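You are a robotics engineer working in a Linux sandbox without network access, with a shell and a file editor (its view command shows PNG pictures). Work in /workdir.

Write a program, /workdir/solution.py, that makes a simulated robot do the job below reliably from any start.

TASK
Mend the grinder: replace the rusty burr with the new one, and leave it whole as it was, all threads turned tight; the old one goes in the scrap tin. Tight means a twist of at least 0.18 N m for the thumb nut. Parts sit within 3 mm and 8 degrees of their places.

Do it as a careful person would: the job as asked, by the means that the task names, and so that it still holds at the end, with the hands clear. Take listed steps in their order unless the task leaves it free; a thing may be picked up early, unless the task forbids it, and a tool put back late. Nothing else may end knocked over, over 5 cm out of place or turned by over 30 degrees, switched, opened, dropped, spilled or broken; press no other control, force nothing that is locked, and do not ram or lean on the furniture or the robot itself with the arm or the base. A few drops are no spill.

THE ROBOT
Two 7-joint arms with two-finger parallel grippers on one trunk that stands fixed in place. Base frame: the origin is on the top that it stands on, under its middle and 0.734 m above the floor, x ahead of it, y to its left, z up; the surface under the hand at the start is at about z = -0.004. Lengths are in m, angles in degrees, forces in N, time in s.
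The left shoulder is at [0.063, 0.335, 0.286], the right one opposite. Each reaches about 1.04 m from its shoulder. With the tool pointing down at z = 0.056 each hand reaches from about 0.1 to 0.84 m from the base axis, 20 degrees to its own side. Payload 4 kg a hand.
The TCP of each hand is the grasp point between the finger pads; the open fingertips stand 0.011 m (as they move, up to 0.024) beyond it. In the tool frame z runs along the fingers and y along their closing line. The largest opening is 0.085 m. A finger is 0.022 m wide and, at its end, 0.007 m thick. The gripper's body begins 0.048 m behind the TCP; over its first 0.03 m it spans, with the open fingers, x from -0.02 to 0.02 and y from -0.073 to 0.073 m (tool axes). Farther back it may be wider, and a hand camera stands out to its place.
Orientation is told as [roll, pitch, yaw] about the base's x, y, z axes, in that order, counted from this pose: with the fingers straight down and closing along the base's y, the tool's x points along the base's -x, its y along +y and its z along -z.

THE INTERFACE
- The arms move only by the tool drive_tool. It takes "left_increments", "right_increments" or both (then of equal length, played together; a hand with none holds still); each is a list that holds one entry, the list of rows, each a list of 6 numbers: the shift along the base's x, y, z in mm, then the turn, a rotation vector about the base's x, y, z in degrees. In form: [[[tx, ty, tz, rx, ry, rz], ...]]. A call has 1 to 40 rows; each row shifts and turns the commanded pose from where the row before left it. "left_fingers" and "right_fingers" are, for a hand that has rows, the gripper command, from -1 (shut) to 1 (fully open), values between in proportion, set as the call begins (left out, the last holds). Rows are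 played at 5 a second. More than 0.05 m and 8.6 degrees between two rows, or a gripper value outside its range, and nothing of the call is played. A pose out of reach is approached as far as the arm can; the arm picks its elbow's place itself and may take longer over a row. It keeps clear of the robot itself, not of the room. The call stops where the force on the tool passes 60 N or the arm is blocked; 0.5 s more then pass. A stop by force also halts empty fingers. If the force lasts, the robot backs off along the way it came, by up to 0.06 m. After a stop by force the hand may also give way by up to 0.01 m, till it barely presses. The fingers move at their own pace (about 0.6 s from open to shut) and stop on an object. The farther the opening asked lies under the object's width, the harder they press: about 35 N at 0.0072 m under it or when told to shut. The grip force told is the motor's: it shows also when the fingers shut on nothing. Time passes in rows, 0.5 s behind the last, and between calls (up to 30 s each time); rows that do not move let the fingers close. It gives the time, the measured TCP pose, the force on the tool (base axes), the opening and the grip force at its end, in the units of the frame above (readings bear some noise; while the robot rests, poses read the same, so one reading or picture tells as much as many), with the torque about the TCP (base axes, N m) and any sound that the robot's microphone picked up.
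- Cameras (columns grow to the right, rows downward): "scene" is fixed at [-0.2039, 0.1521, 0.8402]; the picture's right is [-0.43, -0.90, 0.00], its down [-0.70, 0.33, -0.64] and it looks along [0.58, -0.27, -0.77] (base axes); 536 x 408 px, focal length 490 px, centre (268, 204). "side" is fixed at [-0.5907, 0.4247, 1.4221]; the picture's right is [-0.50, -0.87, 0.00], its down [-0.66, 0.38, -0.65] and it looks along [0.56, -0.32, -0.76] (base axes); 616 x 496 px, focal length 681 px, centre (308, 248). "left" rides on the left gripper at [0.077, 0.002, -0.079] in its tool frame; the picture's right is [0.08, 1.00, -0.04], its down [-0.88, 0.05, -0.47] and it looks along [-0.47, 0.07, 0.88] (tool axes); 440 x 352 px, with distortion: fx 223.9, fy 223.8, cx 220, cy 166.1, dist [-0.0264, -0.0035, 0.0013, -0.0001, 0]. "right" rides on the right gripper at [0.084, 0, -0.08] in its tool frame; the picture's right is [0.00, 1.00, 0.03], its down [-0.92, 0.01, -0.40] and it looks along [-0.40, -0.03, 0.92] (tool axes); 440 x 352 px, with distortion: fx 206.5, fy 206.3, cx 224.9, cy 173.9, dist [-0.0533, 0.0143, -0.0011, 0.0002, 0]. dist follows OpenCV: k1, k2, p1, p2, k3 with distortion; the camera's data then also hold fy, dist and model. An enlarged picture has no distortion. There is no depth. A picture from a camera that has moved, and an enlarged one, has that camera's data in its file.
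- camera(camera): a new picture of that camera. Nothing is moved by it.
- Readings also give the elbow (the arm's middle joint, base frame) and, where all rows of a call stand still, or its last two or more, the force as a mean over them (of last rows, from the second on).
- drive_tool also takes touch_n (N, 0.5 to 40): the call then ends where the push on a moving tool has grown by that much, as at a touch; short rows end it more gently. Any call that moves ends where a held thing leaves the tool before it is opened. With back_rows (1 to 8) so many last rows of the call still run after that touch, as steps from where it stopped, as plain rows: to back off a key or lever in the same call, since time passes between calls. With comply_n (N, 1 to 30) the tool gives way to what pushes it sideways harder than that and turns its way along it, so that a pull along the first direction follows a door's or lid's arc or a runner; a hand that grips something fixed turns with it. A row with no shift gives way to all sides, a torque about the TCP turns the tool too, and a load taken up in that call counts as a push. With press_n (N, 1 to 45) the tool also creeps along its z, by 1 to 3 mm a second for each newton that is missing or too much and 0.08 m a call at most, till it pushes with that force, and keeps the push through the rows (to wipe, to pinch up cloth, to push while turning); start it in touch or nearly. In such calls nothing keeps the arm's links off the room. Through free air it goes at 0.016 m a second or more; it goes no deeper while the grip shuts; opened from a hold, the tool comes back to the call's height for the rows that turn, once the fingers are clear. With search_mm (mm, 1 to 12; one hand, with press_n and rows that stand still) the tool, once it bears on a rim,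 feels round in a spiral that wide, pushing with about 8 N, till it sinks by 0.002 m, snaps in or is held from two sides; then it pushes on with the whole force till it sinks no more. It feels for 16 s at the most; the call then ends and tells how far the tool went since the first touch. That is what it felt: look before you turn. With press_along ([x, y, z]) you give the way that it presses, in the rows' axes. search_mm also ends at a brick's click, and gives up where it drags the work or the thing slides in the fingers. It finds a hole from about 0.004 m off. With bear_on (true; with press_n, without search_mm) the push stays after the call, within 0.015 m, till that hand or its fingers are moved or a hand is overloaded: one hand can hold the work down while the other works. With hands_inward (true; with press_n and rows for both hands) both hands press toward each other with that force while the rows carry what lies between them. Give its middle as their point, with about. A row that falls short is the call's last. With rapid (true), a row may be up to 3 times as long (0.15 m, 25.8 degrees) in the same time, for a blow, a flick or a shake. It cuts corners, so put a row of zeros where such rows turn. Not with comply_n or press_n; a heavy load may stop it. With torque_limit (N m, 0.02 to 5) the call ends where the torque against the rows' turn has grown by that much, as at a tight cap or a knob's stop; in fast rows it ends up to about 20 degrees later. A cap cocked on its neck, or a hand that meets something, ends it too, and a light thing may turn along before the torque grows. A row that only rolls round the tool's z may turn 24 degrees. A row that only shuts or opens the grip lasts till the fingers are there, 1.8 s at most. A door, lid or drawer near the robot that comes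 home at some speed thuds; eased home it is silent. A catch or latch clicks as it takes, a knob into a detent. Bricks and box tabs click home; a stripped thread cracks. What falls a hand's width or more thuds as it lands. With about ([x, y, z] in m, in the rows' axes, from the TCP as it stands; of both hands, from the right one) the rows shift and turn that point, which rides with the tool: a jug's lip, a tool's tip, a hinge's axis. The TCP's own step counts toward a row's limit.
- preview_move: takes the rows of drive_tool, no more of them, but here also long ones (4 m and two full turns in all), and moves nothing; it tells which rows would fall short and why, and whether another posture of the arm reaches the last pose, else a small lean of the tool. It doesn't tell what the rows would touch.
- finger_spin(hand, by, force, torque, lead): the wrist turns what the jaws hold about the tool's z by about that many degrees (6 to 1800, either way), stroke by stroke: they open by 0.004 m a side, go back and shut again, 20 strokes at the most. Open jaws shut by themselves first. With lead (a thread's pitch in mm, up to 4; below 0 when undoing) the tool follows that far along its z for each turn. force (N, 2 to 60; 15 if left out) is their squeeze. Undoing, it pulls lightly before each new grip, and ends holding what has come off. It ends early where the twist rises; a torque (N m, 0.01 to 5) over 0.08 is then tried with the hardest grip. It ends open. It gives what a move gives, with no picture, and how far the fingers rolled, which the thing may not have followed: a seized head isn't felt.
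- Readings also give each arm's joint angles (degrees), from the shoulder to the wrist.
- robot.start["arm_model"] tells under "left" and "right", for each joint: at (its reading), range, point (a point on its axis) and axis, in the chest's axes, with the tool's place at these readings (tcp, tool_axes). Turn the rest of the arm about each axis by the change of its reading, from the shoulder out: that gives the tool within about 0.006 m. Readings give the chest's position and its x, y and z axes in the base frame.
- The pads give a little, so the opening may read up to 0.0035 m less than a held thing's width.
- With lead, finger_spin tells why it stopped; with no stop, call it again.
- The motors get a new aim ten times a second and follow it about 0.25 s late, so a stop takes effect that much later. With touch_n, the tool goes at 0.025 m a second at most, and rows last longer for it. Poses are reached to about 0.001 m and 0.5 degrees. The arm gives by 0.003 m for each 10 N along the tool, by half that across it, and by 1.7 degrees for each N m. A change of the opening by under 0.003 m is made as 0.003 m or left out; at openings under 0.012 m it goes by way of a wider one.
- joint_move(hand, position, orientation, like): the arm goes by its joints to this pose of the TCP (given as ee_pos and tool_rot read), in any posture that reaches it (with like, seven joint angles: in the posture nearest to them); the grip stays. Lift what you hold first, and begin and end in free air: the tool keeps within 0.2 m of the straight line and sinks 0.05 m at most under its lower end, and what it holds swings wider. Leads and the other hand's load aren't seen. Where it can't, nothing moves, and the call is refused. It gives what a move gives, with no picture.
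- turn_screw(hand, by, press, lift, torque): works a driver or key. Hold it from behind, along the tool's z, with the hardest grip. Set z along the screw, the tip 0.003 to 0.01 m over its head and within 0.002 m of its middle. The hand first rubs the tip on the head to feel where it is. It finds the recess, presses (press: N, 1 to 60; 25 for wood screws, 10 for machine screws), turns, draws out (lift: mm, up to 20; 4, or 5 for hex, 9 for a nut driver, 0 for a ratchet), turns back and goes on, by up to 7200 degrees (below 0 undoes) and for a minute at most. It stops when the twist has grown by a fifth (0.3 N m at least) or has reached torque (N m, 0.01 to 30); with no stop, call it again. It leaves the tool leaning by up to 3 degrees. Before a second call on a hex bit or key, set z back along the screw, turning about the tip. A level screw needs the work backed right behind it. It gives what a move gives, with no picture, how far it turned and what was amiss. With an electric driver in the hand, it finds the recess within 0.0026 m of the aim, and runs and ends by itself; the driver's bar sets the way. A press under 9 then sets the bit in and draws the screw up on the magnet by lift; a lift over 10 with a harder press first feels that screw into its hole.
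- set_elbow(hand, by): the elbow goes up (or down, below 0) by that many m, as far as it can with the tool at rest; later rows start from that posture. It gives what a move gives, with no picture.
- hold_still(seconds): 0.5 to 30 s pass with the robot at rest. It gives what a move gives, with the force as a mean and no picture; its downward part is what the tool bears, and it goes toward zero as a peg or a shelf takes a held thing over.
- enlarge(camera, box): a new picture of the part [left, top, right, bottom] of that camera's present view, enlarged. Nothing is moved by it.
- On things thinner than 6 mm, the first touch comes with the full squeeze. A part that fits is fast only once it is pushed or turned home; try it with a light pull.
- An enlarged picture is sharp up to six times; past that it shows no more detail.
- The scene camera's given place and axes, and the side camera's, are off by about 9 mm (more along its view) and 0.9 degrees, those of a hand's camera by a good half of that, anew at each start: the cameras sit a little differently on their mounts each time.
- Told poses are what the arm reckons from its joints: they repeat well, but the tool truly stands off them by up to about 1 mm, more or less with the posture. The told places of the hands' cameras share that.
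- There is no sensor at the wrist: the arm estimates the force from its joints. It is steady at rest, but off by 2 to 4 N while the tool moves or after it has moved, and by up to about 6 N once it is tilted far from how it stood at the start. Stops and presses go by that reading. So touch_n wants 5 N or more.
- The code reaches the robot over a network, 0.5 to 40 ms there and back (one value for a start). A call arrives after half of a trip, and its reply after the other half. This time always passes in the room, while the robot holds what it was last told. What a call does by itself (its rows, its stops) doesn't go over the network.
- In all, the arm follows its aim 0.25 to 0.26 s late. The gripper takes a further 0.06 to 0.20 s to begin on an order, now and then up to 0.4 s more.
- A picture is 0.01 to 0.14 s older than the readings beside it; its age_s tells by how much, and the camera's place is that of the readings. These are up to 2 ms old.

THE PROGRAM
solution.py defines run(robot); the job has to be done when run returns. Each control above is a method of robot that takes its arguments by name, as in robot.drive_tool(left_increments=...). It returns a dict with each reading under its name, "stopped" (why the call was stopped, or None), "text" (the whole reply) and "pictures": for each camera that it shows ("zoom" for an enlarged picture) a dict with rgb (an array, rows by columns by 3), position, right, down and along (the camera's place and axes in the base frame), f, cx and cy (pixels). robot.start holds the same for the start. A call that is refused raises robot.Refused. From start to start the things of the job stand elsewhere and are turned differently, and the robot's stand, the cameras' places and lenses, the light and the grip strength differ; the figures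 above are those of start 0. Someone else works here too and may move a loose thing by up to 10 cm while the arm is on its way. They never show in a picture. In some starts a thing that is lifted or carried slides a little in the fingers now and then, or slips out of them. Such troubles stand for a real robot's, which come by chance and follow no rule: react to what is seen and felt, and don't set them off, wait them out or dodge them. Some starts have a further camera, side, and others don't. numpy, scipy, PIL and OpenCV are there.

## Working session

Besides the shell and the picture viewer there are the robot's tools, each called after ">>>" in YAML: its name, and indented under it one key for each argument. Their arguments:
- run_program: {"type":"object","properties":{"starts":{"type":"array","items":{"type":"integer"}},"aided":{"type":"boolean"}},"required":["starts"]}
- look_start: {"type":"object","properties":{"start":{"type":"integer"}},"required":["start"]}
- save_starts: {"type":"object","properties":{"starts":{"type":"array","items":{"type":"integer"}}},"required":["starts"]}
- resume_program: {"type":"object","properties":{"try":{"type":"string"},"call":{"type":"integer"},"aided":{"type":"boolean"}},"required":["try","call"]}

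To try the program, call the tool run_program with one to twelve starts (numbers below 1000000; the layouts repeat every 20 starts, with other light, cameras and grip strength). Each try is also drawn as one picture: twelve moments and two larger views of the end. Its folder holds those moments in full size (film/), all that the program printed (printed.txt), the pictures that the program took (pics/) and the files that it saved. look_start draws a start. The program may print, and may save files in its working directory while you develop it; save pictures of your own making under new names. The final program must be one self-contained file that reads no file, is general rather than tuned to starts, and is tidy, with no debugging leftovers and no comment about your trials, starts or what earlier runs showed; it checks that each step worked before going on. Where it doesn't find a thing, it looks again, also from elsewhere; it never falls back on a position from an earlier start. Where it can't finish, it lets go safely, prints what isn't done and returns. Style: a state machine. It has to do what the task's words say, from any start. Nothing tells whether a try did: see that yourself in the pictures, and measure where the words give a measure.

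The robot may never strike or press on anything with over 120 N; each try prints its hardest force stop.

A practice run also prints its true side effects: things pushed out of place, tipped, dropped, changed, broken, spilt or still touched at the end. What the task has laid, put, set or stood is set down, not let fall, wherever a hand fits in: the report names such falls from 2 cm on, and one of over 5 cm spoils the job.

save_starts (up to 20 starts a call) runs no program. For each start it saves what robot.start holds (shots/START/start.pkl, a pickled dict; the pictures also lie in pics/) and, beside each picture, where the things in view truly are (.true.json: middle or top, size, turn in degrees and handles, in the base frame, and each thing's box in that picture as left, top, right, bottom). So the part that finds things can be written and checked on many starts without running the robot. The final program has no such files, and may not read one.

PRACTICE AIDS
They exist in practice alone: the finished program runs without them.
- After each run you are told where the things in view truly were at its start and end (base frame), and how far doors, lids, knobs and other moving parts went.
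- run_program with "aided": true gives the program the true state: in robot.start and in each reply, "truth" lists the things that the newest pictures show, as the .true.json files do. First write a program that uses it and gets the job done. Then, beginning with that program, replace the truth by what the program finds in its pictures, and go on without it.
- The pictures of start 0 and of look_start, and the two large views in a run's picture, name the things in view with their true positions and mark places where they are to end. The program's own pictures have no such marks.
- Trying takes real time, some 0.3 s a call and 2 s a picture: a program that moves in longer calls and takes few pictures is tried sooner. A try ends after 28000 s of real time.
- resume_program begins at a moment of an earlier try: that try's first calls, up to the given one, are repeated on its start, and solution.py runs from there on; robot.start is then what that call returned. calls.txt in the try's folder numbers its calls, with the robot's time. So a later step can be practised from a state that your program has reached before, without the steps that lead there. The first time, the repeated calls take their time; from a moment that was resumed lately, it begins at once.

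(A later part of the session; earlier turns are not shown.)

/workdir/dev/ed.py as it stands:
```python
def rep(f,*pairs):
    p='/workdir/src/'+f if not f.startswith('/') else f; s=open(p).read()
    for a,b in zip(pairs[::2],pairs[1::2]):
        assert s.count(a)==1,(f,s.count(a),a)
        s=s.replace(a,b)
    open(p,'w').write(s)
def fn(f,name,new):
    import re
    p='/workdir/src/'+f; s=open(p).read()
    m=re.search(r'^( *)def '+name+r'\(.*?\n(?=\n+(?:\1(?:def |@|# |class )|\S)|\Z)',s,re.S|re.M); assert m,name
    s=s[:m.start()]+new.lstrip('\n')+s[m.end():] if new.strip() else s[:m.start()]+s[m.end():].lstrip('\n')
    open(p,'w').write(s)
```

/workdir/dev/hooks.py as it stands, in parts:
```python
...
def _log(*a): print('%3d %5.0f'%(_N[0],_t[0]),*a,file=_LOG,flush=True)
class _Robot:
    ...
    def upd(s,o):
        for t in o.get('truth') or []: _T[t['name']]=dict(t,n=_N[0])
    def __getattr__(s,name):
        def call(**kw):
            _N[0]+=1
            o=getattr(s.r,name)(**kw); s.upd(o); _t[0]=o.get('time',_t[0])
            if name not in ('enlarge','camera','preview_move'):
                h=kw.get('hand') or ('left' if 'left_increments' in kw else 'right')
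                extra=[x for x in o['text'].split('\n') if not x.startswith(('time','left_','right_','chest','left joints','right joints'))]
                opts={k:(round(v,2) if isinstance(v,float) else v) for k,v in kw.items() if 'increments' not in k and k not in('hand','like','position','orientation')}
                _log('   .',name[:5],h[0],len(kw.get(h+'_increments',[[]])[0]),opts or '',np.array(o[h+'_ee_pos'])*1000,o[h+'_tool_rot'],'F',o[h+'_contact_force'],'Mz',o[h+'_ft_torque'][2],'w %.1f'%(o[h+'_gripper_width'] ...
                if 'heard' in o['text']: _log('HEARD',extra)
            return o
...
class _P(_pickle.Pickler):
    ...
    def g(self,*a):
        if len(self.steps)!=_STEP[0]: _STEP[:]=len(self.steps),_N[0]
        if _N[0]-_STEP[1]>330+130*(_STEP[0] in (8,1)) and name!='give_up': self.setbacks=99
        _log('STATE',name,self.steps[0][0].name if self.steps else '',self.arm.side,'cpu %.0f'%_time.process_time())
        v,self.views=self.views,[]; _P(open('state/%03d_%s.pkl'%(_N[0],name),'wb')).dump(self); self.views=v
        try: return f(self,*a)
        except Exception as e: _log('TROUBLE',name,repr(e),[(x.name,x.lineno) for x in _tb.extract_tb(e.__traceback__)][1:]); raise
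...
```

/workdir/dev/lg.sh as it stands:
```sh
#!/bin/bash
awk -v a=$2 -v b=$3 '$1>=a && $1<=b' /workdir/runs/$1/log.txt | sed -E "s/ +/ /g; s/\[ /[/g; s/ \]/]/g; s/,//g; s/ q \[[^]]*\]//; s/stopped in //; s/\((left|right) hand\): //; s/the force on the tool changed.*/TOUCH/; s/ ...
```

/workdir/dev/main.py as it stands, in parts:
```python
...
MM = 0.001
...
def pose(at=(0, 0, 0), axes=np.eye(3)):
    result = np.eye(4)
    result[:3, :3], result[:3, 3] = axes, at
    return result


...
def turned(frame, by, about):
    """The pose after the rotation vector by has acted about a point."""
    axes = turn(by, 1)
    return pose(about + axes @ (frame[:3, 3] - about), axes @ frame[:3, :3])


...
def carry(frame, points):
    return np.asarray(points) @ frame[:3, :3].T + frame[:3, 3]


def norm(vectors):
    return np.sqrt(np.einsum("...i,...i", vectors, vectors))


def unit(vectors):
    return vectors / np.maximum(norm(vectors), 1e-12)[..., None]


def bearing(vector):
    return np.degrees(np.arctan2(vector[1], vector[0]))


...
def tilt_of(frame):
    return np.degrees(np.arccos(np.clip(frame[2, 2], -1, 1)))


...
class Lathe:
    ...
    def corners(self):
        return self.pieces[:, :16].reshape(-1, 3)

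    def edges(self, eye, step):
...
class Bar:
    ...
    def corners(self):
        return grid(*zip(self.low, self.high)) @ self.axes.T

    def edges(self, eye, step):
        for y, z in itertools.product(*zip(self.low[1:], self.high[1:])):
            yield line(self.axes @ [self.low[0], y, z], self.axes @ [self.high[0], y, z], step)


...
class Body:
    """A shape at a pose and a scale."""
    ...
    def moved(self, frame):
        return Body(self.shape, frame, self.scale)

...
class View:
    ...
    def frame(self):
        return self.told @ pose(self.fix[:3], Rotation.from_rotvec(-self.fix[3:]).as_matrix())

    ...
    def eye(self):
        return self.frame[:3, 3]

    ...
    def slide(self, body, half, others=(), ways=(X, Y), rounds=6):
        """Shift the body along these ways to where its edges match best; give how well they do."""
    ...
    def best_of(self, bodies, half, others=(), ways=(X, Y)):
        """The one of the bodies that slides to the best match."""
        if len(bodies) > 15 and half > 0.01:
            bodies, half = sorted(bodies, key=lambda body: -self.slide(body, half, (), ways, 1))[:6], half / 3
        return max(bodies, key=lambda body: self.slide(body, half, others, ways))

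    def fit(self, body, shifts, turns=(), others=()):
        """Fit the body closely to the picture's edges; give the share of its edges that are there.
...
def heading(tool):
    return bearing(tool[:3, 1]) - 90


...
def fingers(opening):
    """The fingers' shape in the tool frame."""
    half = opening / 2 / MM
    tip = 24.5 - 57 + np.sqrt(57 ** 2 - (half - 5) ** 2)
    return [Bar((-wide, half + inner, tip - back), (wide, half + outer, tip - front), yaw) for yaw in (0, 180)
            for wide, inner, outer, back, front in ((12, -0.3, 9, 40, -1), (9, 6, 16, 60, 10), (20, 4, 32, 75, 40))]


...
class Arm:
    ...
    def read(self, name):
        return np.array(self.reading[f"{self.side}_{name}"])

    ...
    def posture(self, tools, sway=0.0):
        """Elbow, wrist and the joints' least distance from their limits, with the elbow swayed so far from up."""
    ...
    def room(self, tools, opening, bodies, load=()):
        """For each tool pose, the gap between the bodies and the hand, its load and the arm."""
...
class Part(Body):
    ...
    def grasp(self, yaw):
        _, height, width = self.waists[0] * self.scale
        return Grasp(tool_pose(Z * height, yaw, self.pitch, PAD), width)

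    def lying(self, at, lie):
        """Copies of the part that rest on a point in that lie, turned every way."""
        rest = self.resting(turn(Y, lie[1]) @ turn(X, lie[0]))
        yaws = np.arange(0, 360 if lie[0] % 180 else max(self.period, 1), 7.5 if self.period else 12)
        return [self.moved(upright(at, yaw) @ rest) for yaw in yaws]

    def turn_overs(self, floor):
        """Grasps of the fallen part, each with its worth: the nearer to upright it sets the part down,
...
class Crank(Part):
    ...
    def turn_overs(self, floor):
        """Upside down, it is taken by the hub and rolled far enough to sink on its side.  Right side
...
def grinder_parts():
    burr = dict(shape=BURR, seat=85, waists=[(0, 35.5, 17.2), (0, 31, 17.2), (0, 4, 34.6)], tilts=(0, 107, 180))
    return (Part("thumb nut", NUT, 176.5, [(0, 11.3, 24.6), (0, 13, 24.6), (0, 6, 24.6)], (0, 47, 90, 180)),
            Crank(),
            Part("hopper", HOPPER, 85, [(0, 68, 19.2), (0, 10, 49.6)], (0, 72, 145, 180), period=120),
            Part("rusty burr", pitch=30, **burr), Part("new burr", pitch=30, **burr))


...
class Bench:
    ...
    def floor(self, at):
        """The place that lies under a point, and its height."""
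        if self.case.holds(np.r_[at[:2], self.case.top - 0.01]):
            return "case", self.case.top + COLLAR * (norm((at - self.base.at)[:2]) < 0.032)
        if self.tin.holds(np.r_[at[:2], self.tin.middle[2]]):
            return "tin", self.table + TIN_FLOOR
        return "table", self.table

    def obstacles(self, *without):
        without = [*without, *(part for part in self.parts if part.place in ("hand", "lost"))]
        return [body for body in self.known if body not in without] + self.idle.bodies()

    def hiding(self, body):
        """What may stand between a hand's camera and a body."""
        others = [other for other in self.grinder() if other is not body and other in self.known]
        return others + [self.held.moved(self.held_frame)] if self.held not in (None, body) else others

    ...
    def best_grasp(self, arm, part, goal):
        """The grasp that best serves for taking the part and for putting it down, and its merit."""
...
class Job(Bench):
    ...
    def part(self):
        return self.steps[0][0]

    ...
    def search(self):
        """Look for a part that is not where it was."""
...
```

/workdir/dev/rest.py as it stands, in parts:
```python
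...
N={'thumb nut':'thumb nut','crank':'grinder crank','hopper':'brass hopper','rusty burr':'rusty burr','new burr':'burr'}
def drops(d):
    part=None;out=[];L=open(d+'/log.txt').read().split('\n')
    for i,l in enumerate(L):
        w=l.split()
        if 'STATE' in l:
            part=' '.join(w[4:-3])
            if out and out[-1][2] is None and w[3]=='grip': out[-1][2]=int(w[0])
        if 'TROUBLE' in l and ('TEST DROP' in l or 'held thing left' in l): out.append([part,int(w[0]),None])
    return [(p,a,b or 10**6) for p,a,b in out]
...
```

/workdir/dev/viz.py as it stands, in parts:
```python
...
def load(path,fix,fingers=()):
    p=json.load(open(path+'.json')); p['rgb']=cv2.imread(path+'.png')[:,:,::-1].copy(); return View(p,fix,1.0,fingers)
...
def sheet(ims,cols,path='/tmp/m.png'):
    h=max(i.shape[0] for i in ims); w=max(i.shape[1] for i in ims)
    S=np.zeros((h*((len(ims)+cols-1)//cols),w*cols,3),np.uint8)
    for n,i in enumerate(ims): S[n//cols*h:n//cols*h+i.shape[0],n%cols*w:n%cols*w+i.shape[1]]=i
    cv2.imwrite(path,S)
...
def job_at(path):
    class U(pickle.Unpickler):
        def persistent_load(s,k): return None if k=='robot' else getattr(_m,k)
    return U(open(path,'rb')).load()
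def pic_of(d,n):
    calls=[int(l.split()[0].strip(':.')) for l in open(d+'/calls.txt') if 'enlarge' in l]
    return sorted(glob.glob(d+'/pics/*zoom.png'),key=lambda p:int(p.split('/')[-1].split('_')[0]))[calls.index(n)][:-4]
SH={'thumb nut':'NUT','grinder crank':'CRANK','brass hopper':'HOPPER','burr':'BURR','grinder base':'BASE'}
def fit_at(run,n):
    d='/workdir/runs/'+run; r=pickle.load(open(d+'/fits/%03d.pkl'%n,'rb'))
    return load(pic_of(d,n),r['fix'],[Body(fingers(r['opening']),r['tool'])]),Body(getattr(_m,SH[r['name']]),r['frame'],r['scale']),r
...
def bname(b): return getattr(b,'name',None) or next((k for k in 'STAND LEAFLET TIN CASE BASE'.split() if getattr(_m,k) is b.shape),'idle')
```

View /tmp/m.png

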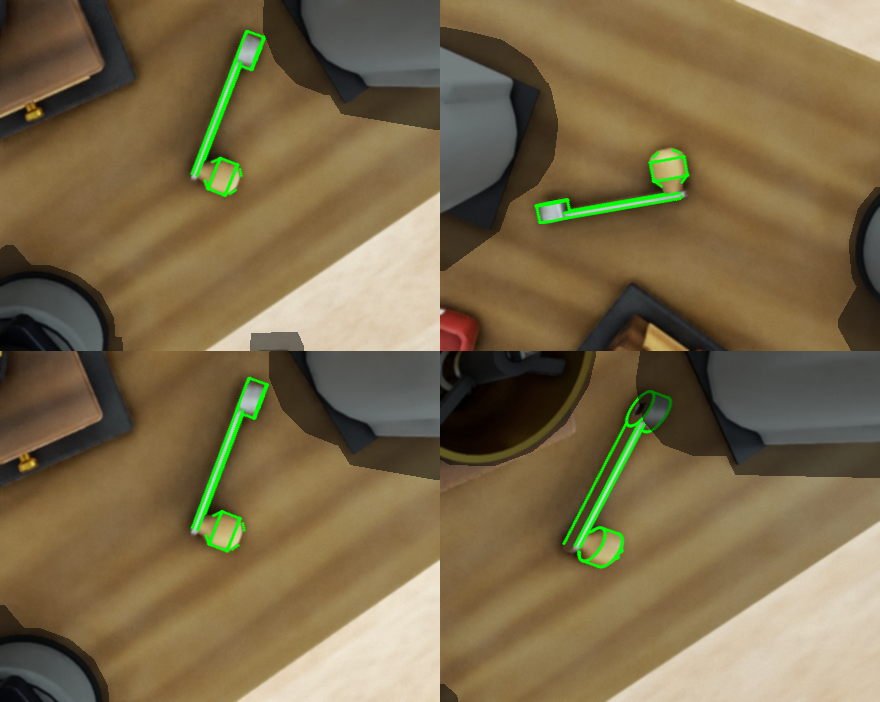

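```bash
cd /workdir/dev && python - <<'E'
from ed import rep
rep('/workdir/dev/viz.py','[calls.index(n)][:-4]','[calls.index(n) if n in calls else int(np.argmin(abs(np.array(calls)-n)))][:-4]')
rep('/workdir/dev/hooks.py',"            o=getattr(s.r,name)(**kw); s.upd(o)","""            try: o=getattr(s.r,name)(**kw)
            except s.Refused as e: _log('REFUSED',name,str(e)[:150]); raise
            s.upd(o)""")
E
python rest.py 028 | tail -9; bash lg.sh 028_start61 283 296 200; sed -n 283,296p ../runs/028_start61/calls.txt | cut -c1-80 | tr '\n' ';'
```

```text
60 thumb nut 139 157 None
60 rusty burr 252 286 None
61 crank 145 198 (192, [0.121, -0.127, 0.014], 0)
61 new burr 316 333 (333, [0.224, 0.267, 0.018], 0)
61 thumb nut 437 1000000 (547, [-0.959, -0.829, -0.719], 90)
62 crank 142 185 (185, [0.417, -0.199, 0.004], 74)
62 rusty burr 556 573 (570, [0.473, 0.343, 0.011], 0)
63 crank 165 196 (189, [0.386, 0.17, 0.006], 179)
63 rusty burr 234 285 (285, [0.376, 0.119, 0.005], 106)
283 608  r 1 {f: -0.23} [200.1 -600.2 429.4] [0.1 -0.1 117.3] F [0.1 1.4 -0.9] Mz -0.12 w 32.4 0.1 
284 610  r 8 [284.4 -577.6 397.1] [0.1 3.2 125.7] F [-0.8 -1.0 -1.0] Mz -0.13 w 32.4 0.0 
285 612  r 8 [380. -515.9 357.6] [0.1 6.9 135.7] F [-1.9 1.1 -1.2] Mz -0.05 w 32.4 0.0 
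286 614  r 8 [456.8 -417.5 319.2] [0.2 10.9 146.2] F [0.3 0.0 -1.1] Mz -0.04 w 32.4 0.1 
287 616  r 7 [495.7 -312.6 286.6] [-0.1 14.3 154.4] F [2.7 0.7 0.0] Mz -0.09 w 32.4 0.2 
288 618  r 7 [505.7 -193.4 253.9] [-0.1 17.7 162.8] F [2.7 -0.3 0.6] Mz -0.04 w 32.4 0.1 
289 620  r 7 [482. -68.4 223.8] [0.0 20.8 171.5] F [2.1 -1.3 1.1] Mz -0.23 w 32.4 0.0 
290 621 . set_e r 0 {by: 0.2} [482. -68.5 223.9] [0.0 20.8 171.5] F [2.3 -1.3 1.1] Mz -0.2 w 32.4 0.1 [right hand out of reach approached as far as the arm can: row 1]
291 622  r 7 [475.5 -48.2 219.2] [-0.1 21.5 172.9] F [1.8 0.1 -1.5] Mz -0.19 w 32.4 0.1 [right hand out of reach approached as far as the arm can: row 1 (row 1: joint 1 at its end (1 is at the shoulde
291 622 TROUBLE approach Trouble(the hand did not follow) [(approach 1501) (_travel2 1857) (travel 1089) (travel 857) (go 815)]
291 622 STATE recover new burr right cpu 153
292 623  r 2 [475.4 -48.4 218.9] [0.1 21.5 172.9] F [1.8 0.4 -1.4] Mz -0.21 w 32.4 0.1 
293 623  r 1 {f: -0.23} [475.4 -48.4 218.9] [0.1 21.5 172.9] F [1.9 0.1 -1.6] Mz -0.21 w 32.4 0.1 
294 625  r 5 [474.9 -48.7 269.4] [0.1 21.6 172.9] F [-1.4 0.0 -1.3] Mz -0.17 w 32.4 0.0 
294 625 STATE approach new burr right cpu 153
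295 626  r 1 {f: -0.23} [474.9 -48.7 269.3] [0.1 21.5 172.9] F [-1.2 -0.2 -1.5] Mz -0.14 w 32.4 0.0 
296 628  r 13 [475.5 -50.1 408.7] [-0.4 21.4 172.2] F [0.5 1.1 -2.4] Mz -0.05 w 32.4 0.1 [right hand out of reach approached as far as the arm can: row 10 (row 10: joint 1 at its end (1 is at the shou
283 609.8 s drive_tool;284 611.9 s drive_tool;285 614.0 s drive_tool;286 616.0 s drive_tool;287 617.9 s drive_tool;288 619.8 s drive_tool;289 620.6 s set_elbow;290 621.7 s drive_tool;291 622.6 s drive_tool;292 623.3 s drive_tool;293 624.8 s drive_tool;294 625.6 s drive_tool;295 628.1 s drive_tool;296 639.4 s joint_move;
```

View /tmp/m.png

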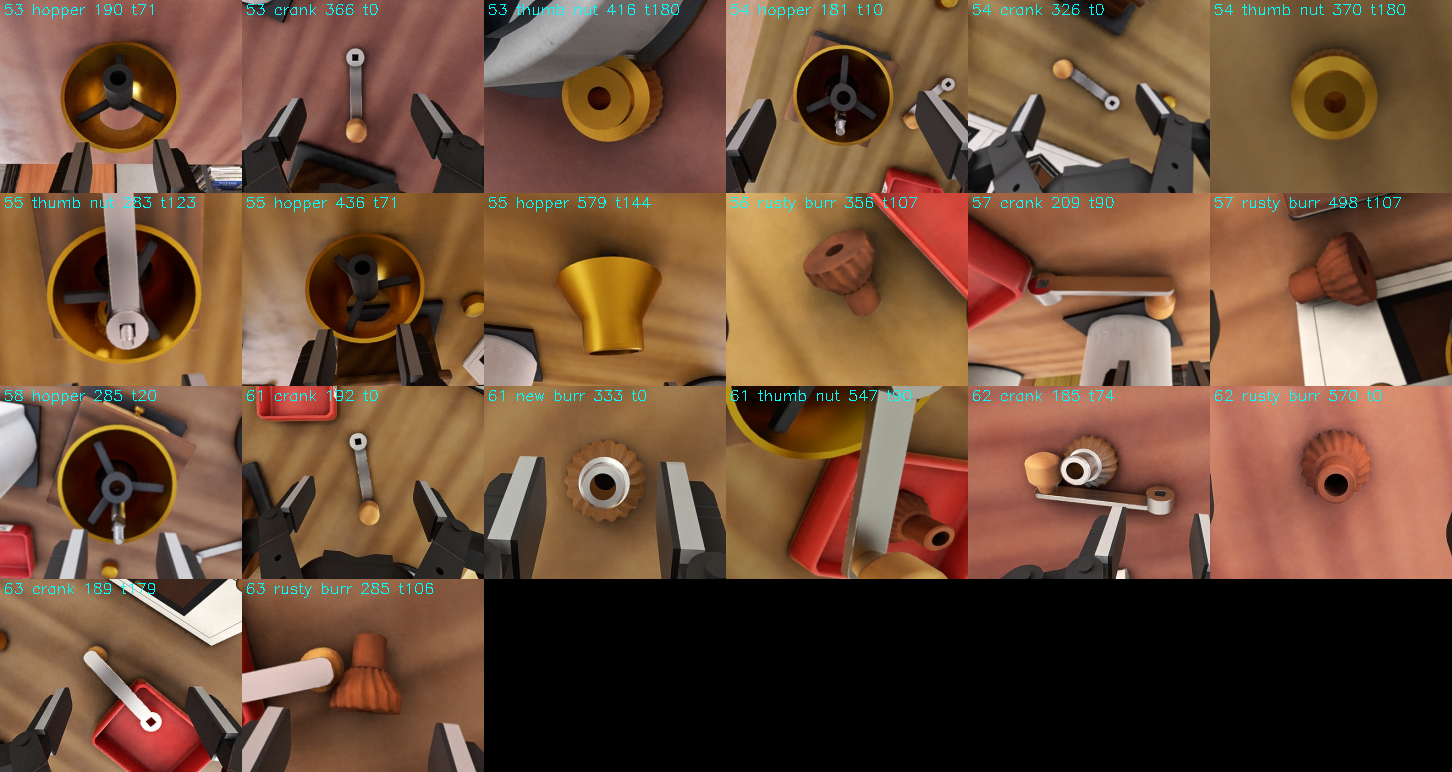

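```bash
cd /workdir/dev && cat > why.py <<'E'
from viz import *
for a in sys.argv[1:]:
    run,n=a.split(':'); j=job_at('/workdir/runs/%s/state/%03d_postpone.pkl'%(run,int(n))); p=j.part
    print(run,p.name,p.place,p.middle,'tilt %.0f axis %.0f'%(tilt_of(p.frame),bearing(p.frame[:3,2])))
    G=list(p.turn_overs(j.floor(p.middle)[1])) if p.fallen else [(1,p.grasp(y)) for y in p.yaws]
    print(' ',len(G),'grasps')
    if not G: continue
    T=np.array([p.frame@g.tool for _,g in G])
    for _ in range(2):
        arm=j.arm; ease=arm.posture(T)[2]; obs=j.obstacles(p)
        R=np.array([[arm.room(t[None],g.opening,[b])[0] for b in obs] for t,(_,g) in zip(T,G)])
        m=np.minimum(ease/25,(R.min(1)-.003)/.03); 
        for k in np.argsort(-m)[:1]: print('  ',arm.side,'merit %.2f'%m[k],'job says %.2f'%j.best_grasp(arm,p,j.goal)[1],'ease %.0f'%ease[k],'room %.0f'%(R[k].min()*1000),bname(obs[R[k].argmin()]),'yaw %.0f'%heading(T[k]),'pitch %.0f'%np.degrees(np.arcsin(T[k][2,0])),'w',G[k][1].width,'| best ease %.0f best room %.0f'%(ease.max(),R.min(1).max()*1000))
        j.arm,j.idle=j.idle,j.arm; j.idle.bodies=lambda:[]
E
python why.py 028_start53:416 028_start56:226 028_start57:341 028_start60:151 028_start63:189; bash lg.sh 028_start62 183 196 160 | grep -v recog
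```

```text
028_start53 thumb nut table [0.03 0.05 0.01] tilt 178 axis -20
  1024 grasps
   right merit -0.28 job says 0.00 ease 39 room -5 STAND yaw -110 pitch -35 w 0.02462235278280499 | best ease 49 best room -5
   left merit -0.44 job says 0.00 ease -10 room -10 STAND yaw -110 pitch -14 w 0.02462235278280499 | best ease 40 best room -5
028_start56 rusty burr table [ 0.26 -0.26  0.01] tilt 107 axis 89
  375 grasps
   left merit -0.01 job says 0.00 ease 8 room 3 TIN yaw -91 pitch -21 w 0.01667004262946068 | best ease 47 best room 3
   right merit -0.01 job says 0.00 ease 5 room 3 TIN yaw -91 pitch -21 w 0.01667004262946068 | best ease 14 best room 3
028_start57 rusty burr table [ 0.3  -0.14  0.02] tilt 107 axis -86
  418 grasps
   left merit -0.40 job says 0.00 ease 18 room -9 LEAFLET yaw -266 pitch -28 w 0.017742227637813857 | best ease 50 best room -9
   right merit -0.40 job says 0.00 ease -2 room -9 LEAFLET yaw -266 pitch -28 w 0.017742227637813857 | best ease 36 best room -9
028_start60 thumb nut table [0.01 0.06 0.01] tilt 179 axis -8
  764 grasps
   right merit -0.08 job says 0.00 ease 45 room 1 STAND yaw -98 pitch -28 w 0.023899575810104674 | best ease 49 best room 1
   left merit -0.39 job says 0.00 ease -7 room -9 STAND yaw -98 pitch -7 w 0.023899575810104674 | best ease 38 best room -0
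028_start63 crank table [0.39 0.17 0.01] tilt 179 axis -106
  4 grasps
   left merit -0.51 job says 0.00 ease 13 room -12 TIN yaw -105 pitch -0 w 0.02023083956971286 | best ease 13 best room -12
   right merit -0.51 job says 0.00 ease 45 room -12 TIN yaw -105 pitch -0 w 0.02023083956971286 | best ease 45 best room -12
183 367  l 1 {f: -0.16} [468.7 17.2 311.1] [-0.1 0.2 -127.6] F [0.2 -0.1 0.5] Mz -0.11 w 35.7 0.1 
184 370  l 14 [397.8 -238. 74.3] [-0.1 13.8 170.4] F [1.2 0.5 -1.8] Mz -0.05 w 35.7 0.0 
185 370 fit sight grinder crank 0.86 [395.2 -237.5 2.2] yaw 80.3 tilt 75.5 ERR [0.7 0.4 0.5] yaw 0 tilt(true) 74
185 370 STATE grip crank left cpu 65
186 372  l 3 [398. -237.9 74.3] [0.7 12.6 170.6] F [1.2 0.8 -1.6] Mz -0.09 w 35.7 0.0 
187 375  l 4 {touch_n: 9} [398.3 -238.4 32.3] [0.6 12.6 170.7] F [-0.3 1.0 -0.8] Mz -0.07 w 36.0 0.2 ["row 2 TOUCH
187 375 TROUBLE grip Trouble(the fingers met something on their way to the crank) [(grip 1537)]
187 375 STATE recover crank left cpu 65
188 376  l 2 [398.4 -238.3 32.4] [0.7 12.6 170.7] F [-0.3 0.9 -1.3] Mz -0.08 w 35.7 0.1 
189 377  l 1 {f: -0.16} [398.4 -238.3 32.4] [0.7 12.6 170.7] F [-0.2 0.9 -1.1] Mz -0.07 w 36.0 0.3 
190 379  l 9 [398.2 -237.5 151.7] [0.7 12.2 171.1] F [-2.8 0.7 -2.0] Mz -0.07 w 35.7 0.1 
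190 379 STATE approach crank left cpu 65
191 382  l 1 {f: -0.16} [398.3 -237.5 151.7] [0.7 12.2 171.1] F [-2.7 0.8 -2.2] Mz -0.07 w 35.7 0.0 
192 384  l 8 [398.2 -238. 74.6] [0.1 14.1 171.0] F [-0.3 0.2 -1.2] Mz -0.15 w 35.7 0.0 
193 384 fit sight grinder crank 0.83 [395.5 -238. 2.] yaw 80.3 tilt 75.6 ERR [-0.1 0.8 0.4] yaw 0 tilt(true) 74
193 384 STATE grip crank left cpu 67
194 386  l 3 [398.5 -238. 74.] [-0.3 13.9 170.9] F [0.2 -0.1 -0.8] Mz -0.03 w 35.7 0.0 
195 388  l 4 {touch_n: 9} [397.8 -238.9 31.8] [-0.4 13.9 170.9] F [-0.2 1.1 0.7] Mz -0.11 w 36.0 0.1 ["row 2 TOUCH
195 388 TROUBLE grip Trouble(the fingers met something on their way to the crank) [(grip 1537)]
195 388 STATE recover crank left cpu 67
196 389  l 2 [398.1 -238.7 31.9] [-0.3 13.9 170.9] F [0.2 1.1 0.1] Mz -0.12 w 35.7 0.1 
```

```bash
cd /workdir/dev && cat > ud.py <<'E'
from viz import *
import re
rows=[]
for d in sorted(glob.glob('/workdir/runs/02[3-8]_start*')):
    if '024' in d or '028_start61' in d: continue
    L=open(d+'/log.txt').read().split('\n'); seen=set(); k0=0
    for l in L:
        if 'fit recognise thumb nut' in l or 'fit sight thumb nut' in l:
            n=int(l.split()[0])
            if n in seen: continue
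            seen.add(n); r=pickle.load(open(d+'/fits/%03d.pkl'%n,'rb')); t=r['truth'].get('thumb nut')
            if not t or t['centre'][2]>.03 or t['n']!=n or 5<t['tilt']<175 or norm((r['frame'][:3,3]-t['centre'])[:2])>.012: continue
            if t['tilt']<5:
                k0+=1
                if k0>1: continue
            v,b,r=fit_at(d.split('/')[-1],n); nut=grinder_parts()[0]; nut.scale=b.scale; c=np.array(t['centre']); o=[]
            for lie in (0,180):
                body=v.best_of(nut.lying(c-Z*.00925*b.scale,(lie,0)),.008); s=v.fit(body,np.diag([0.002,0.002,MM]),np.diag([1.5,1.5,4])); o+=[s,len(body.edges(v.eye,v.fingers)[0])]
            rows.append((t['tilt'],d[-2:],n,norm(c-v.eye),np.degrees(np.arccos(unit(v.eye-c)[2])),*o))
for r in sorted(rows): print('t%d %s:%d d%.2f a%.0f up %.2f/%d down %.2f/%d'%r,end=' | ')
E
python ud.py
```

```text
t0 12:109 d0.33 a8 up 0.91/113 down 0.64/178 | t0 13:97 d0.32 a7 up 0.93/112 down 0.62/177 | t0 14:105 d0.34 a9 up 0.93/114 down 0.66/179 | t0 16:122 d0.17 a28 up 0.95/116 down 0.70/181 | t0 17:118 d0.17 a31 up 0.89/116 down 0.70/182 | t0 18:321 d0.17 a27 up 0.97/117 down 0.69/182 | t0 19:143 d0.17 a28 up 0.96/116 down 0.66/181 | t0 25:252 d0.17 a32 up 0.93/116 down 0.69/181 | t0 26:127 d0.16 a25 up 0.93/115 down 0.67/180 | t0 28:125 d0.18 a29 up 0.91/117 down 0.72/182 | t0 31:112 d0.17 a32 up 0.91/116 down 0.67/181 | t0 33:182 d0.19 a1 up 0.94/65 down 0.62/126 | t0 34:254 d0.17 a5 up 0.94/107 down 0.65/172 | t0 35:210 d0.15 a41 up 0.91/117 down 0.70/182 | t0 40:141 d0.17 a26 up 0.91/116 down 0.69/181 | t0 41:131 d0.17 a28 up 0.93/116 down 0.67/181 | t0 42:129 d0.32 a8 up 0.80/114 down 0.55/178 | t0 43:150 d0.17 a29 up 0.94/116 down 0.66/181 | t0 44:136 d0.16 a28 up 0.91/116 down 0.68/181 | t0 45:208 d0.18 a28 up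 0.90/116 down 0.66/182 | t0 47:137 d0.17 a29 up 0.92/116 down 0.65/182 | t0 49:138 d0.17 a28 up 0.90/116 down 0.74/181 | t0 50:134 d0.17 a26 up 0.96/117 down 0.75/181 | t0 52:135 d0.17 a30 up 0.94/116 down 0.69/181 | t0 53:132 d0.17 a26 up 0.97/116 down 0.71/181 | t0 54:132 d0.17 a26 up 0.97/116 down 0.69/182 | t0 55:466 d0.35 a23 up 0.89/118 down 0.64/182 | t0 56:137 d0.17 a26 up 0.93/117 down 0.72/182 | t0 57:126 d0.17 a29 up 0.93/116 down 0.71/181 | t0 58:215 d0.17 a27 up 0.97/117 down 0.71/182 | t0 62:129 d0.17 a23 up 0.95/115 down 0.65/180 | t0 63:152 d0.17 a27 up 0.95/116 down 0.66/181 | t180 53:411 d0.35 a25 up 0.84/118 down 0.87/183 | t180 53:416 d0.15 a25 up 0.77/115 down 0.85/180 | t180 53:424 d0.32 a12 up 0.84/115 down 0.88/180 | t180 53:428 d0.38 a10 up 0.81/115 down 0.82/180 | t180 53:432 d0.38 a11 up 0.83/115 down 0.83/180 | t180 53:462 d0.58 a30 up 0.86/118 down 0.91/183 | t180 53:489 d0.54 a23 up 0.76/118 down 0.83/183 | t180 53:515 d0.37 a11 up 0.81/115 down 0.83/179 | t180 53:536 d0.15 a24 up 0.80/115 down 0.87/179 | t180 53:544 d0.32 a12 up 0.83/116 down 0.84/181 | t180 53:548 d0.38 a10 up 0.82/114 down 0.83/180 | t180 53:552 d0.38 a10 up 0.79/115 down 0.84/180 | t180 53:583 d0.58 a30 up 0.85/118 down 0.90/183 | t180 53:610 d0.54 a23 up 0.77/118 down 0.85/183 | t180 53:637 d0.37 a11 up 0.82/115 down 0.86/180 | t180 53:658 d0.15 a24 up 0.76/115 down 0.84/179 | t180 53:666 d0.32 a13 up 0.84/115 down 0.88/181 | t180 53:670 d0.38 a10 up 0.82/115 down 0.84/179 | t180 53:674 d0.38 a10 up 0.82/114 down 0.82/180 | t180 53:712 d0.58 a30 up 0.90/118 down 0.93/183 | t180 53:738 d0.54 a23 up 0.76/118 down 0.84/183 | t180 53:763 d0.37 a11 up 0.81/115 down 0.83/180 | t180 53:785 d0.15 a25 up 0.77/114 down 0.85/179 | t180 53:793 d0.32 a12 up 0.84/116 down 0.89/181 |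 t180 53:797 d0.38 a10 up 0.84/114 down 0.84/179 | t180 53:801 d0.38 a11 up 0.79/115 down 0.84/180 | t180 53:834 d0.58 a30 up 0.86/118 down 0.91/184 | t180 53:861 d0.54 a23 up 0.79/117 down 0.86/183 | t180 54:367 d0.32 a7 up 0.96/111 down 0.90/176 | t180 54:370 d0.15 a15 up 1.00/113 down 0.96/178 | t180 54:373 d0.17 a26 up 0.98/116 down 0.98/181 | 
```

```bash
cd /workdir && bash dev/lg.sh 028_start58 254 300 210 | grep -v "fit recog" | cut -c1-200 | tail -32; awk '$1>=254 && $1<=560' runs/028_start58/log.txt | grep "fit " | sed -E "s/ +/ /g; s/^ //" | sort -k7 -r -n | head -8
```

```text
259 415  l 7 [53.6 -160.4 436.8] [-6.6 5.3 -36.1] F [-0.1 -0.3 0.8] Mz -0.11 w 85.1 0.1 
260 417  l 7 [54.6 -89.4 437.7] [-3.2 12.6 -3.6] F [1.0 -0.5 0.7] Mz -0.16 w 85.1 0.0 
261 418  l 7 [53.6 -188.6 437.6] [0.0 20.1 29.0] F [2.1 1.0 -0.1] Mz -0.09 w 85.1 0.0 
262 420  l 6 [53.6 -188.5 287.2] [-0.1 20.1 29.4] F [0.8 0.1 0.1] Mz -0.08 w 85.1 0.0 
263 420 fit find_on_shaft brass hopper 0.21 [55.4 -187.6 68.3] yaw -3.8 tilt 1.6 ERR [12.4 2.9 -8.4] yaw 110 tilt(true) 20
264 423  l 8 [53.6 -154.9 410.5] [0.1 18.5 42.4] F [1.6 -0.2 -0.1] Mz -0.13 w 85.1 0.1 
265 425  l 8 [53.6 -90.8 410.1] [0.0 13.5 82.2] F [1.6 -1.4 0.9] Mz -0.11 w 85.1 0.1 
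266 427  l 7 [52.7 -113.1 410.1] [0.1 9.1 115.8] F [1.1 2.1 0.5] Mz -0.13 w 85.1 0.1 
267 429  l 7 [50.1 -190.7 409.6] [-0.1 4.9 148.9] F [1.1 0.8 0.7] Mz -0.03 w 85.1 0.1 
268 431  l 7 [49.7 -189.9 230.4] [-0.1 4.9 148.9] F [1.2 -0.2 -0.5] Mz 0.05 w 85.1 0.1 
276 452  l 1 {f: 1.0} [49.7 -190. 230.6] [-0.1 4.9 148.9] F [1.1 -0.1 -0.6] Mz 0.02 w 85.1 0.1 
277 454  l 8 [50.4 -189.9 434.3] [-0.1 5.0 148.9] F [0.2 0.6 0.0] Mz -0.11 w 85.1 0.1 
278 456  l 8 [47.6 -98.2 433.2] [0.2 10.7 108.9] F [1.4 0.5 0.7] Mz 0.08 w 85.1 0.0 
279 458  l 8 [41.7 -120.4 433.8] [0.0 16.2 69.0] F [2.7 2.7 0.2] Mz -0.17 w 85.1 0.0 
280 460  l 8 [35.3 -191.1 365.] [0.0 20.0 42.3] F [1.0 1.0 0.1] Mz -0.1 w 85.1 0.0 
281 462  l 7 [35.2 -191. 193.4] [0.1 20.0 42.3] F [2.1 1.1 2.1] Mz -0.14 w 85.1 0.0 
282 462 STATE approach hopper left cpu 70
283 486  l 1 {f: -0.21} [35.2 -191.1 193.6] [0.0 20.0 42.3] F [2.1 1.3 2.1] Mz -0.13 w 33.9 0.1 
284 489  l 10 [41.8 -188.6 213.8] [0.0 -0.2 7.0] F [1.0 0.7 -1.9] Mz -0.07 w 33.9 0.0 
285 489 fit sight brass hopper 0.36 [39.5 -191.6 77.9] yaw 5.6 tilt 0.0 ERR [-2.5 -0.6 1.2] yaw 120 tilt(true) 20
285 489 STATE search hopper left cpu 71
286 497  l 31 [42.2 -188.7 230.2] [-0.2 5.1 147.9] F [0.9 -0.1 0.2] Mz 0.05 w 33.9 0.0 
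291 505  l 1 {f: 1.0} [42.2 -188.7 230.3] [-0.2 5.1 147.8] F [0.8 -0.2 0.2] Mz 0.06 w 85.1 0.0 
292 508  l 12 [60.1 -162.1 118.5] [1.7 21.5 99.1] F [-1.6 -3.1 16.3] Mz 0.22 w 86.4 3.4 
292 508 TROUBLE search Trouble(the hand did not follow) [(search 1515) (find_loose 1297) (visit 1133) (reach 1094) (_travel2 1857) (travel 1089) (travel 857) (go 815)]
292 508 STATE recover hopper left cpu 78
293 509  l 2 [59.7 -161.2 117.5] [1.5 21.4 99.0] F [-1.8 -2.2 15.3] Mz 0.13 w 86.7 4.1 
294 510  l 1 {f: 1.0} [59.7 -161. 117.5] [1.4 21.4 98.9] F [-1.7 -1.8 15.7] Mz 0.1 w 86.7 4.3 
295 512  l 9 [63.4 -154.7 226.5] [-0.1 20.1 98.5] F [1.5 2.3 -1.7] Mz -0.12 w 85.1 0.0 
295 512 STATE approach hopper left cpu 78
295 512 STATE search hopper left cpu 78
296 516  l 20 [42.1 -188.4 230.3] [0.2 4.8 147.7] F [1.4 0.1 0.5] Mz -0.01 w 85.1 0.0 
404 785 fit recognise brass hopper 0.79 [ -11.6 -159.7 13.3] yaw 44.1 tilt 71.5 ERR [-27.3 3.2 -89.6] yaw 176 tilt(true) 20
476 976 fit recognise brass hopper 0.78 [ -12. -160. 13.2] yaw 45.0 tilt 71.5 ERR [-27.3 3.3 -89.6] yaw 177 tilt(true) 20
394 766 fit recognise brass hopper 0.69 [ 41.5 -189.5 76.1] yaw 104.6 tilt 3.5 ERR [-1.6 0.5 -0.6] yaw -123 tilt(true) 20
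466 956 fit recognise brass hopper 0.66 [ 40.4 -190. 76.3] yaw 104.6 tilt 3.2 ERR [-2. 0.6 -0.4] yaw -123 tilt(true) 20
344 637 fit recognise brass hopper 0.63 [ 12.6 -200.4 -9.5] yaw 14.5 tilt 0.7 ERR [-28.3 -10.9 -86.1] yaw 147 tilt(true) 20
395 766 fit recognise brass hopper 0.61 [ 43. -188.6 75.9] yaw 106.2 tilt 4.9 ERR [-1.3 0.8 -0.9] yaw -122 tilt(true) 20
347 637 fit recognise brass hopper 0.61 [ 13.7 -210.6 57.5] yaw 15.8 tilt 143.7 ERR [-21. -43.4 -88.4] yaw 148 tilt(true) 20
344 637 fit recognise brass hopper 0.59 [ 33.6 -205.1 58.5] yaw -103.9 tilt 145.0 ERR [-28.8 -11.1 -87.9] yaw 28 tilt(true) 20
```

```bash
cd /workdir && awk '$1==282' runs/028_start58/log.txt | grep "fit " | sed -E "s/ +/ /g; s/^ //" | sort -k7 -r -n | head -5; cd dev; python - <<'E'
from viz import *
d='/workdir/runs/028_start58'
ims=[cv2.imread(d+'/fits/%s.jpg'%k) for k in ('282','282_4','282_20','263','394','404')]
sheet(ims,3)
E
```

```text
282 462 fit recognise brass hopper 0.50 [ 41.9 -188.7 78.2] yaw 6.9 tilt 4.8 ERR [-2.1 -0.2 1.4] yaw 121 tilt(true) 20
282 462 fit recognise brass hopper 0.49 [ 52.9 -200.5 86.5] yaw -120.2 tilt 24.0 ERR [-2.9 -2.2 6.5] yaw -6 tilt(true) 20
282 462 fit recognise brass hopper 0.48 [ 51.9 -187.3 82.4] yaw 122.7 tilt 16.0 ERR [ 0.6 -1.3 4.2] yaw -123 tilt(true) 20
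282 462 fit recognise brass hopper 0.46 [ -3.6 -204.7 125.9] yaw -98.3 tilt 94.7 ERR [ -7.8 -19.2 7.7] yaw 16 tilt(true) 20
282 462 fit recognise brass hopper 0.45 [ 57.7 -179.2 88. ] yaw 126.6 tilt 30.7 ERR [-0.9 1.2 5.9] yaw -119 tilt(true) 20
```

View /tmp/m.png

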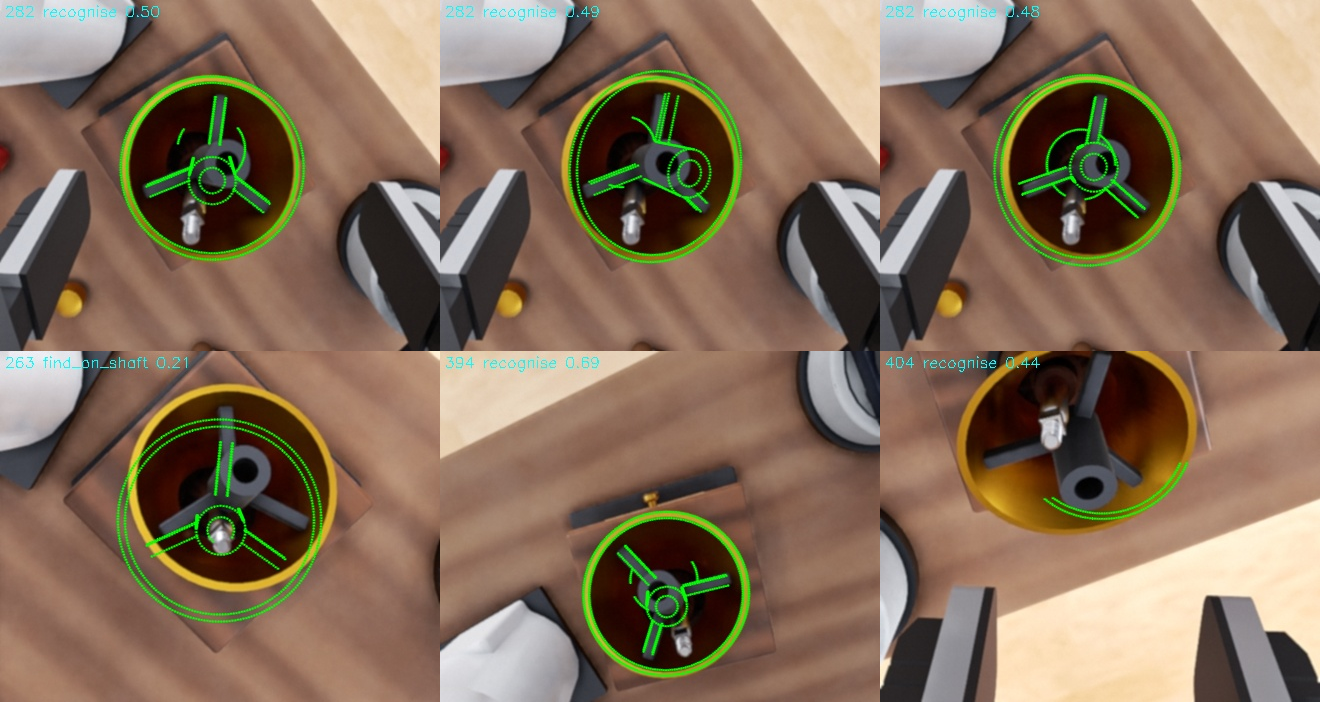

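```bash
cd /workdir/dev && cat > pol.py <<'E'
from viz import *
import re,time
from rest import N
def polish(view,body,share,others,gain=0.03):
    while True:
        twists=np.vstack([9*np.eye(3)[:2],20*body.frame[:3,2]])
        found=[]
        for by in [0*Z,*twists,*-twists]:
            t=body.moved(turned(body.frame,by,body.middle)); view.slide(t,0.005,others,(X,Y,0.6*Z))
            found.append((view.fit(t,np.eye(3)*.002,np.eye(3)*4,others),t))
        better,best=max(found,key=lambda e:e[0])
        if better<share+gain: return body,share
        body,share=best,better
for d in sorted(glob.glob('/workdir/runs/02[35678]_start*')):
    if '028_start61' in d: continue
    L=open(d+'/log.txt').read().split('\n'); cnt={}; done=set()
    for l in L:
        if 'fit recognise' in l: cnt.setdefault(int(l.split()[0]),[]).append(float(re.search(r' (\d\.\d\d) \[',l).group(1)))
    S=sorted(glob.glob(d+'/state/*_search.pkl'),key=lambda f:int(f.split('/')[-1].split('_')[0]))
    for n,sh in cnt.items():
        if len(sh)<15: continue
        k=int(np.argmax(np.array(sh)+.08*(np.arange(len(sh))<3))); r=pickle.load(open(d+'/fits/%03d%s.pkl'%(n,'_%d'%k if k else ''),'rb'))
        j=job_at([f for f in S if int(f.split('/')[-1].split('_')[0])<=n][-1]); t=r['truth'].get(N[j.part.name])
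        if not t: continue
        b=j.part.moved(r['frame']); c0=np.array(t['centre']); key=(tuple(t['centre']),)
        if norm(b.middle-c0)>.03 or key in done: continue
        done.add(key); j.part.place='lost'
        v=load(pic_of(d,n),r['fix'],[Body(fingers(r['opening']),r['tool'])]); t0=time.time(); b2,s2=polish(v,b,sh[k],j.hiding(j.part))
        def err(b): c=b.moved(pose()).corners(); return ((carry(b.frame,(c.min(0)+c.max(0))/2)-c0)*1000).round().astype(int)
        print(d[-11:],n,j.part.name,'true',t['tilt'],'| %.2f %.0f'%(sh[k],tilt_of(b.frame)),err(b),'-> %.2f %.0f'%(s2,tilt_of(b2.frame)),err(b2),'%.0fs'%(time.time()-t0),flush=True)
E
python pol.py
```

```text
026_start33 715 hopper true 180 | 0.66 176 [1 0 0] -> 0.79 179 [ 0  0 -3] 6s
026_start34 431 hopper true 51 | 0.72 52 [ 0 -4 -7] -> 0.91 50 [ 1 -4 -7] 5s
026_start34 558 rusty burr true 0 | 0.52 2 [ 0  0 -3] -> 0.64 1 [0 1 0] 1s
027_start42 137 thumb nut true 0 | 0.97 2 [-1  0 -1] -> 0.97 2 [-1  0 -1] 0s
027_start42 255 hopper true 0 | 0.79 0 [-1  0 -2] -> 0.79 0 [-1  0 -2] 2s
027_start42 274 hopper true 71 | 0.71 71 [-1  0 -3] -> 0.74 71 [-1  0 -3] 5s
027_start43 310 thumb nut true 0 | 0.96 2 [-1  0 -1] -> 0.99 2 [-1  0 -1] 1s
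027_start45 344 crank true 0 | 0.94 1 [1 0 1] -> 0.94 1 [1 0 1] 1s
027_start47 312 thumb nut true 0 | 0.98 1 [ 0  0 -1] -> 0.98 1 [ 0  0 -1] 0s
028_start53 186 hopper true 71 | 0.89 71 [ 0  0 -2] -> 0.89 71 [ 0  0 -2] 2s
028_start53 341 crank true 0 | 0.95 0 [ 0  0 -1] -> 0.95 0 [ 0  0 -1] 1s
028_start53 366 crank true 0 | 0.97 1 [0 0 0] -> 0.97 1 [0 0 0] 2s
028_start53 416 thumb nut true 180 | 0.79 1 [-1  0 -1] -> 0.79 1 [-1  0 -1] 0s
028_start54 181 hopper true 10 | 0.86 11 [2 0 0] -> 0.86 11 [2 0 0] 2s
028_start54 326 crank true 0 | 0.90 2 [-1  0 -1] -> 0.90 2 [-1  0 -1] 1s
028_start54 370 thumb nut true 180 | 1.00 0 [-1  1 -2] -> 1.00 0 [-1  1 -2] 0s
028_start55 433 hopper true 71 | 0.86 71 [ 0  1 -1] -> 0.91 71 [ 0  1 -1] 5s
028_start55 473 thumb nut true 0 | 0.95 2 [0 0 0] -> 0.95 2 [0 0 0] 0s
028_start55 576 hopper true 144 | 0.76 143 [ 1  1 -2] -> 0.76 143 [ 1  1 -2] 2s
028_start56 226 rusty burr true 107 | 0.80 107 [0 0 1] -> 0.80 107 [0 0 1] 1s
028_start57 193 crank true 90 | 0.80 89 [1 2 2] -> 0.80 89 [1 2 2] 1s
028_start57 341 rusty burr true 107 | 0.62 107 [ 0 -1  0] -> 0.62 107 [ 0 -1  0] 1s
028_start58 282 hopper true 20 | 0.50 5 [-2  0  1] -> 0.79 20 [0 0 1] 7s
028_start58 353 hopper true 20 | 0.54 95 [-10  16  -2] -> 0.54 95 [-10  16  -2] 2s
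028_start60 151 thumb nut true 167 | 0.86 1 [-2  2  0] -> 0.86 1 [-2  2  0] 1s
028_start62 159 crank true 74 | 0.74 74 [0 0 1] -> 0.78 88 [-1  2 -1] 3s
028_start62 360 crank true 74 | 0.74 74 [ 0 -1  1] -> 0.79 75 [1 1 1] 2s
028_start62 570 rusty burr true 0 | 0.69 1 [0 0 0] -> 0.73 1 [0 0 1] 1s
028_start62 603 crank true 90 | 0.83 77 [2 2 2] -> 0.83 77 [2 2 2] 1s
028_start62 790 crank true 90 | 0.77 79 [1 1 4] -> 0.85 81 [1 1 5] 2s
028_start62 974 crank true 90 | 0.81 97 [-1  0 -1] -> 0.81 97 [-1  0 -1] 1s
028_start63 189 crank true 179 | 0.84 179 [ 0  0 -1] -> 0.84 179 [ 0  0 -1] 1s
028_start63 257 rusty burr true 106 | 0.72 107 [0 0 1] -> 0.72 107 [0 0 1] 1s
028_start63 538 crank true 178 | 0.90 179 [ 0 -1  3] -> 0.90 179 [ 0 -1  3] 1s
```

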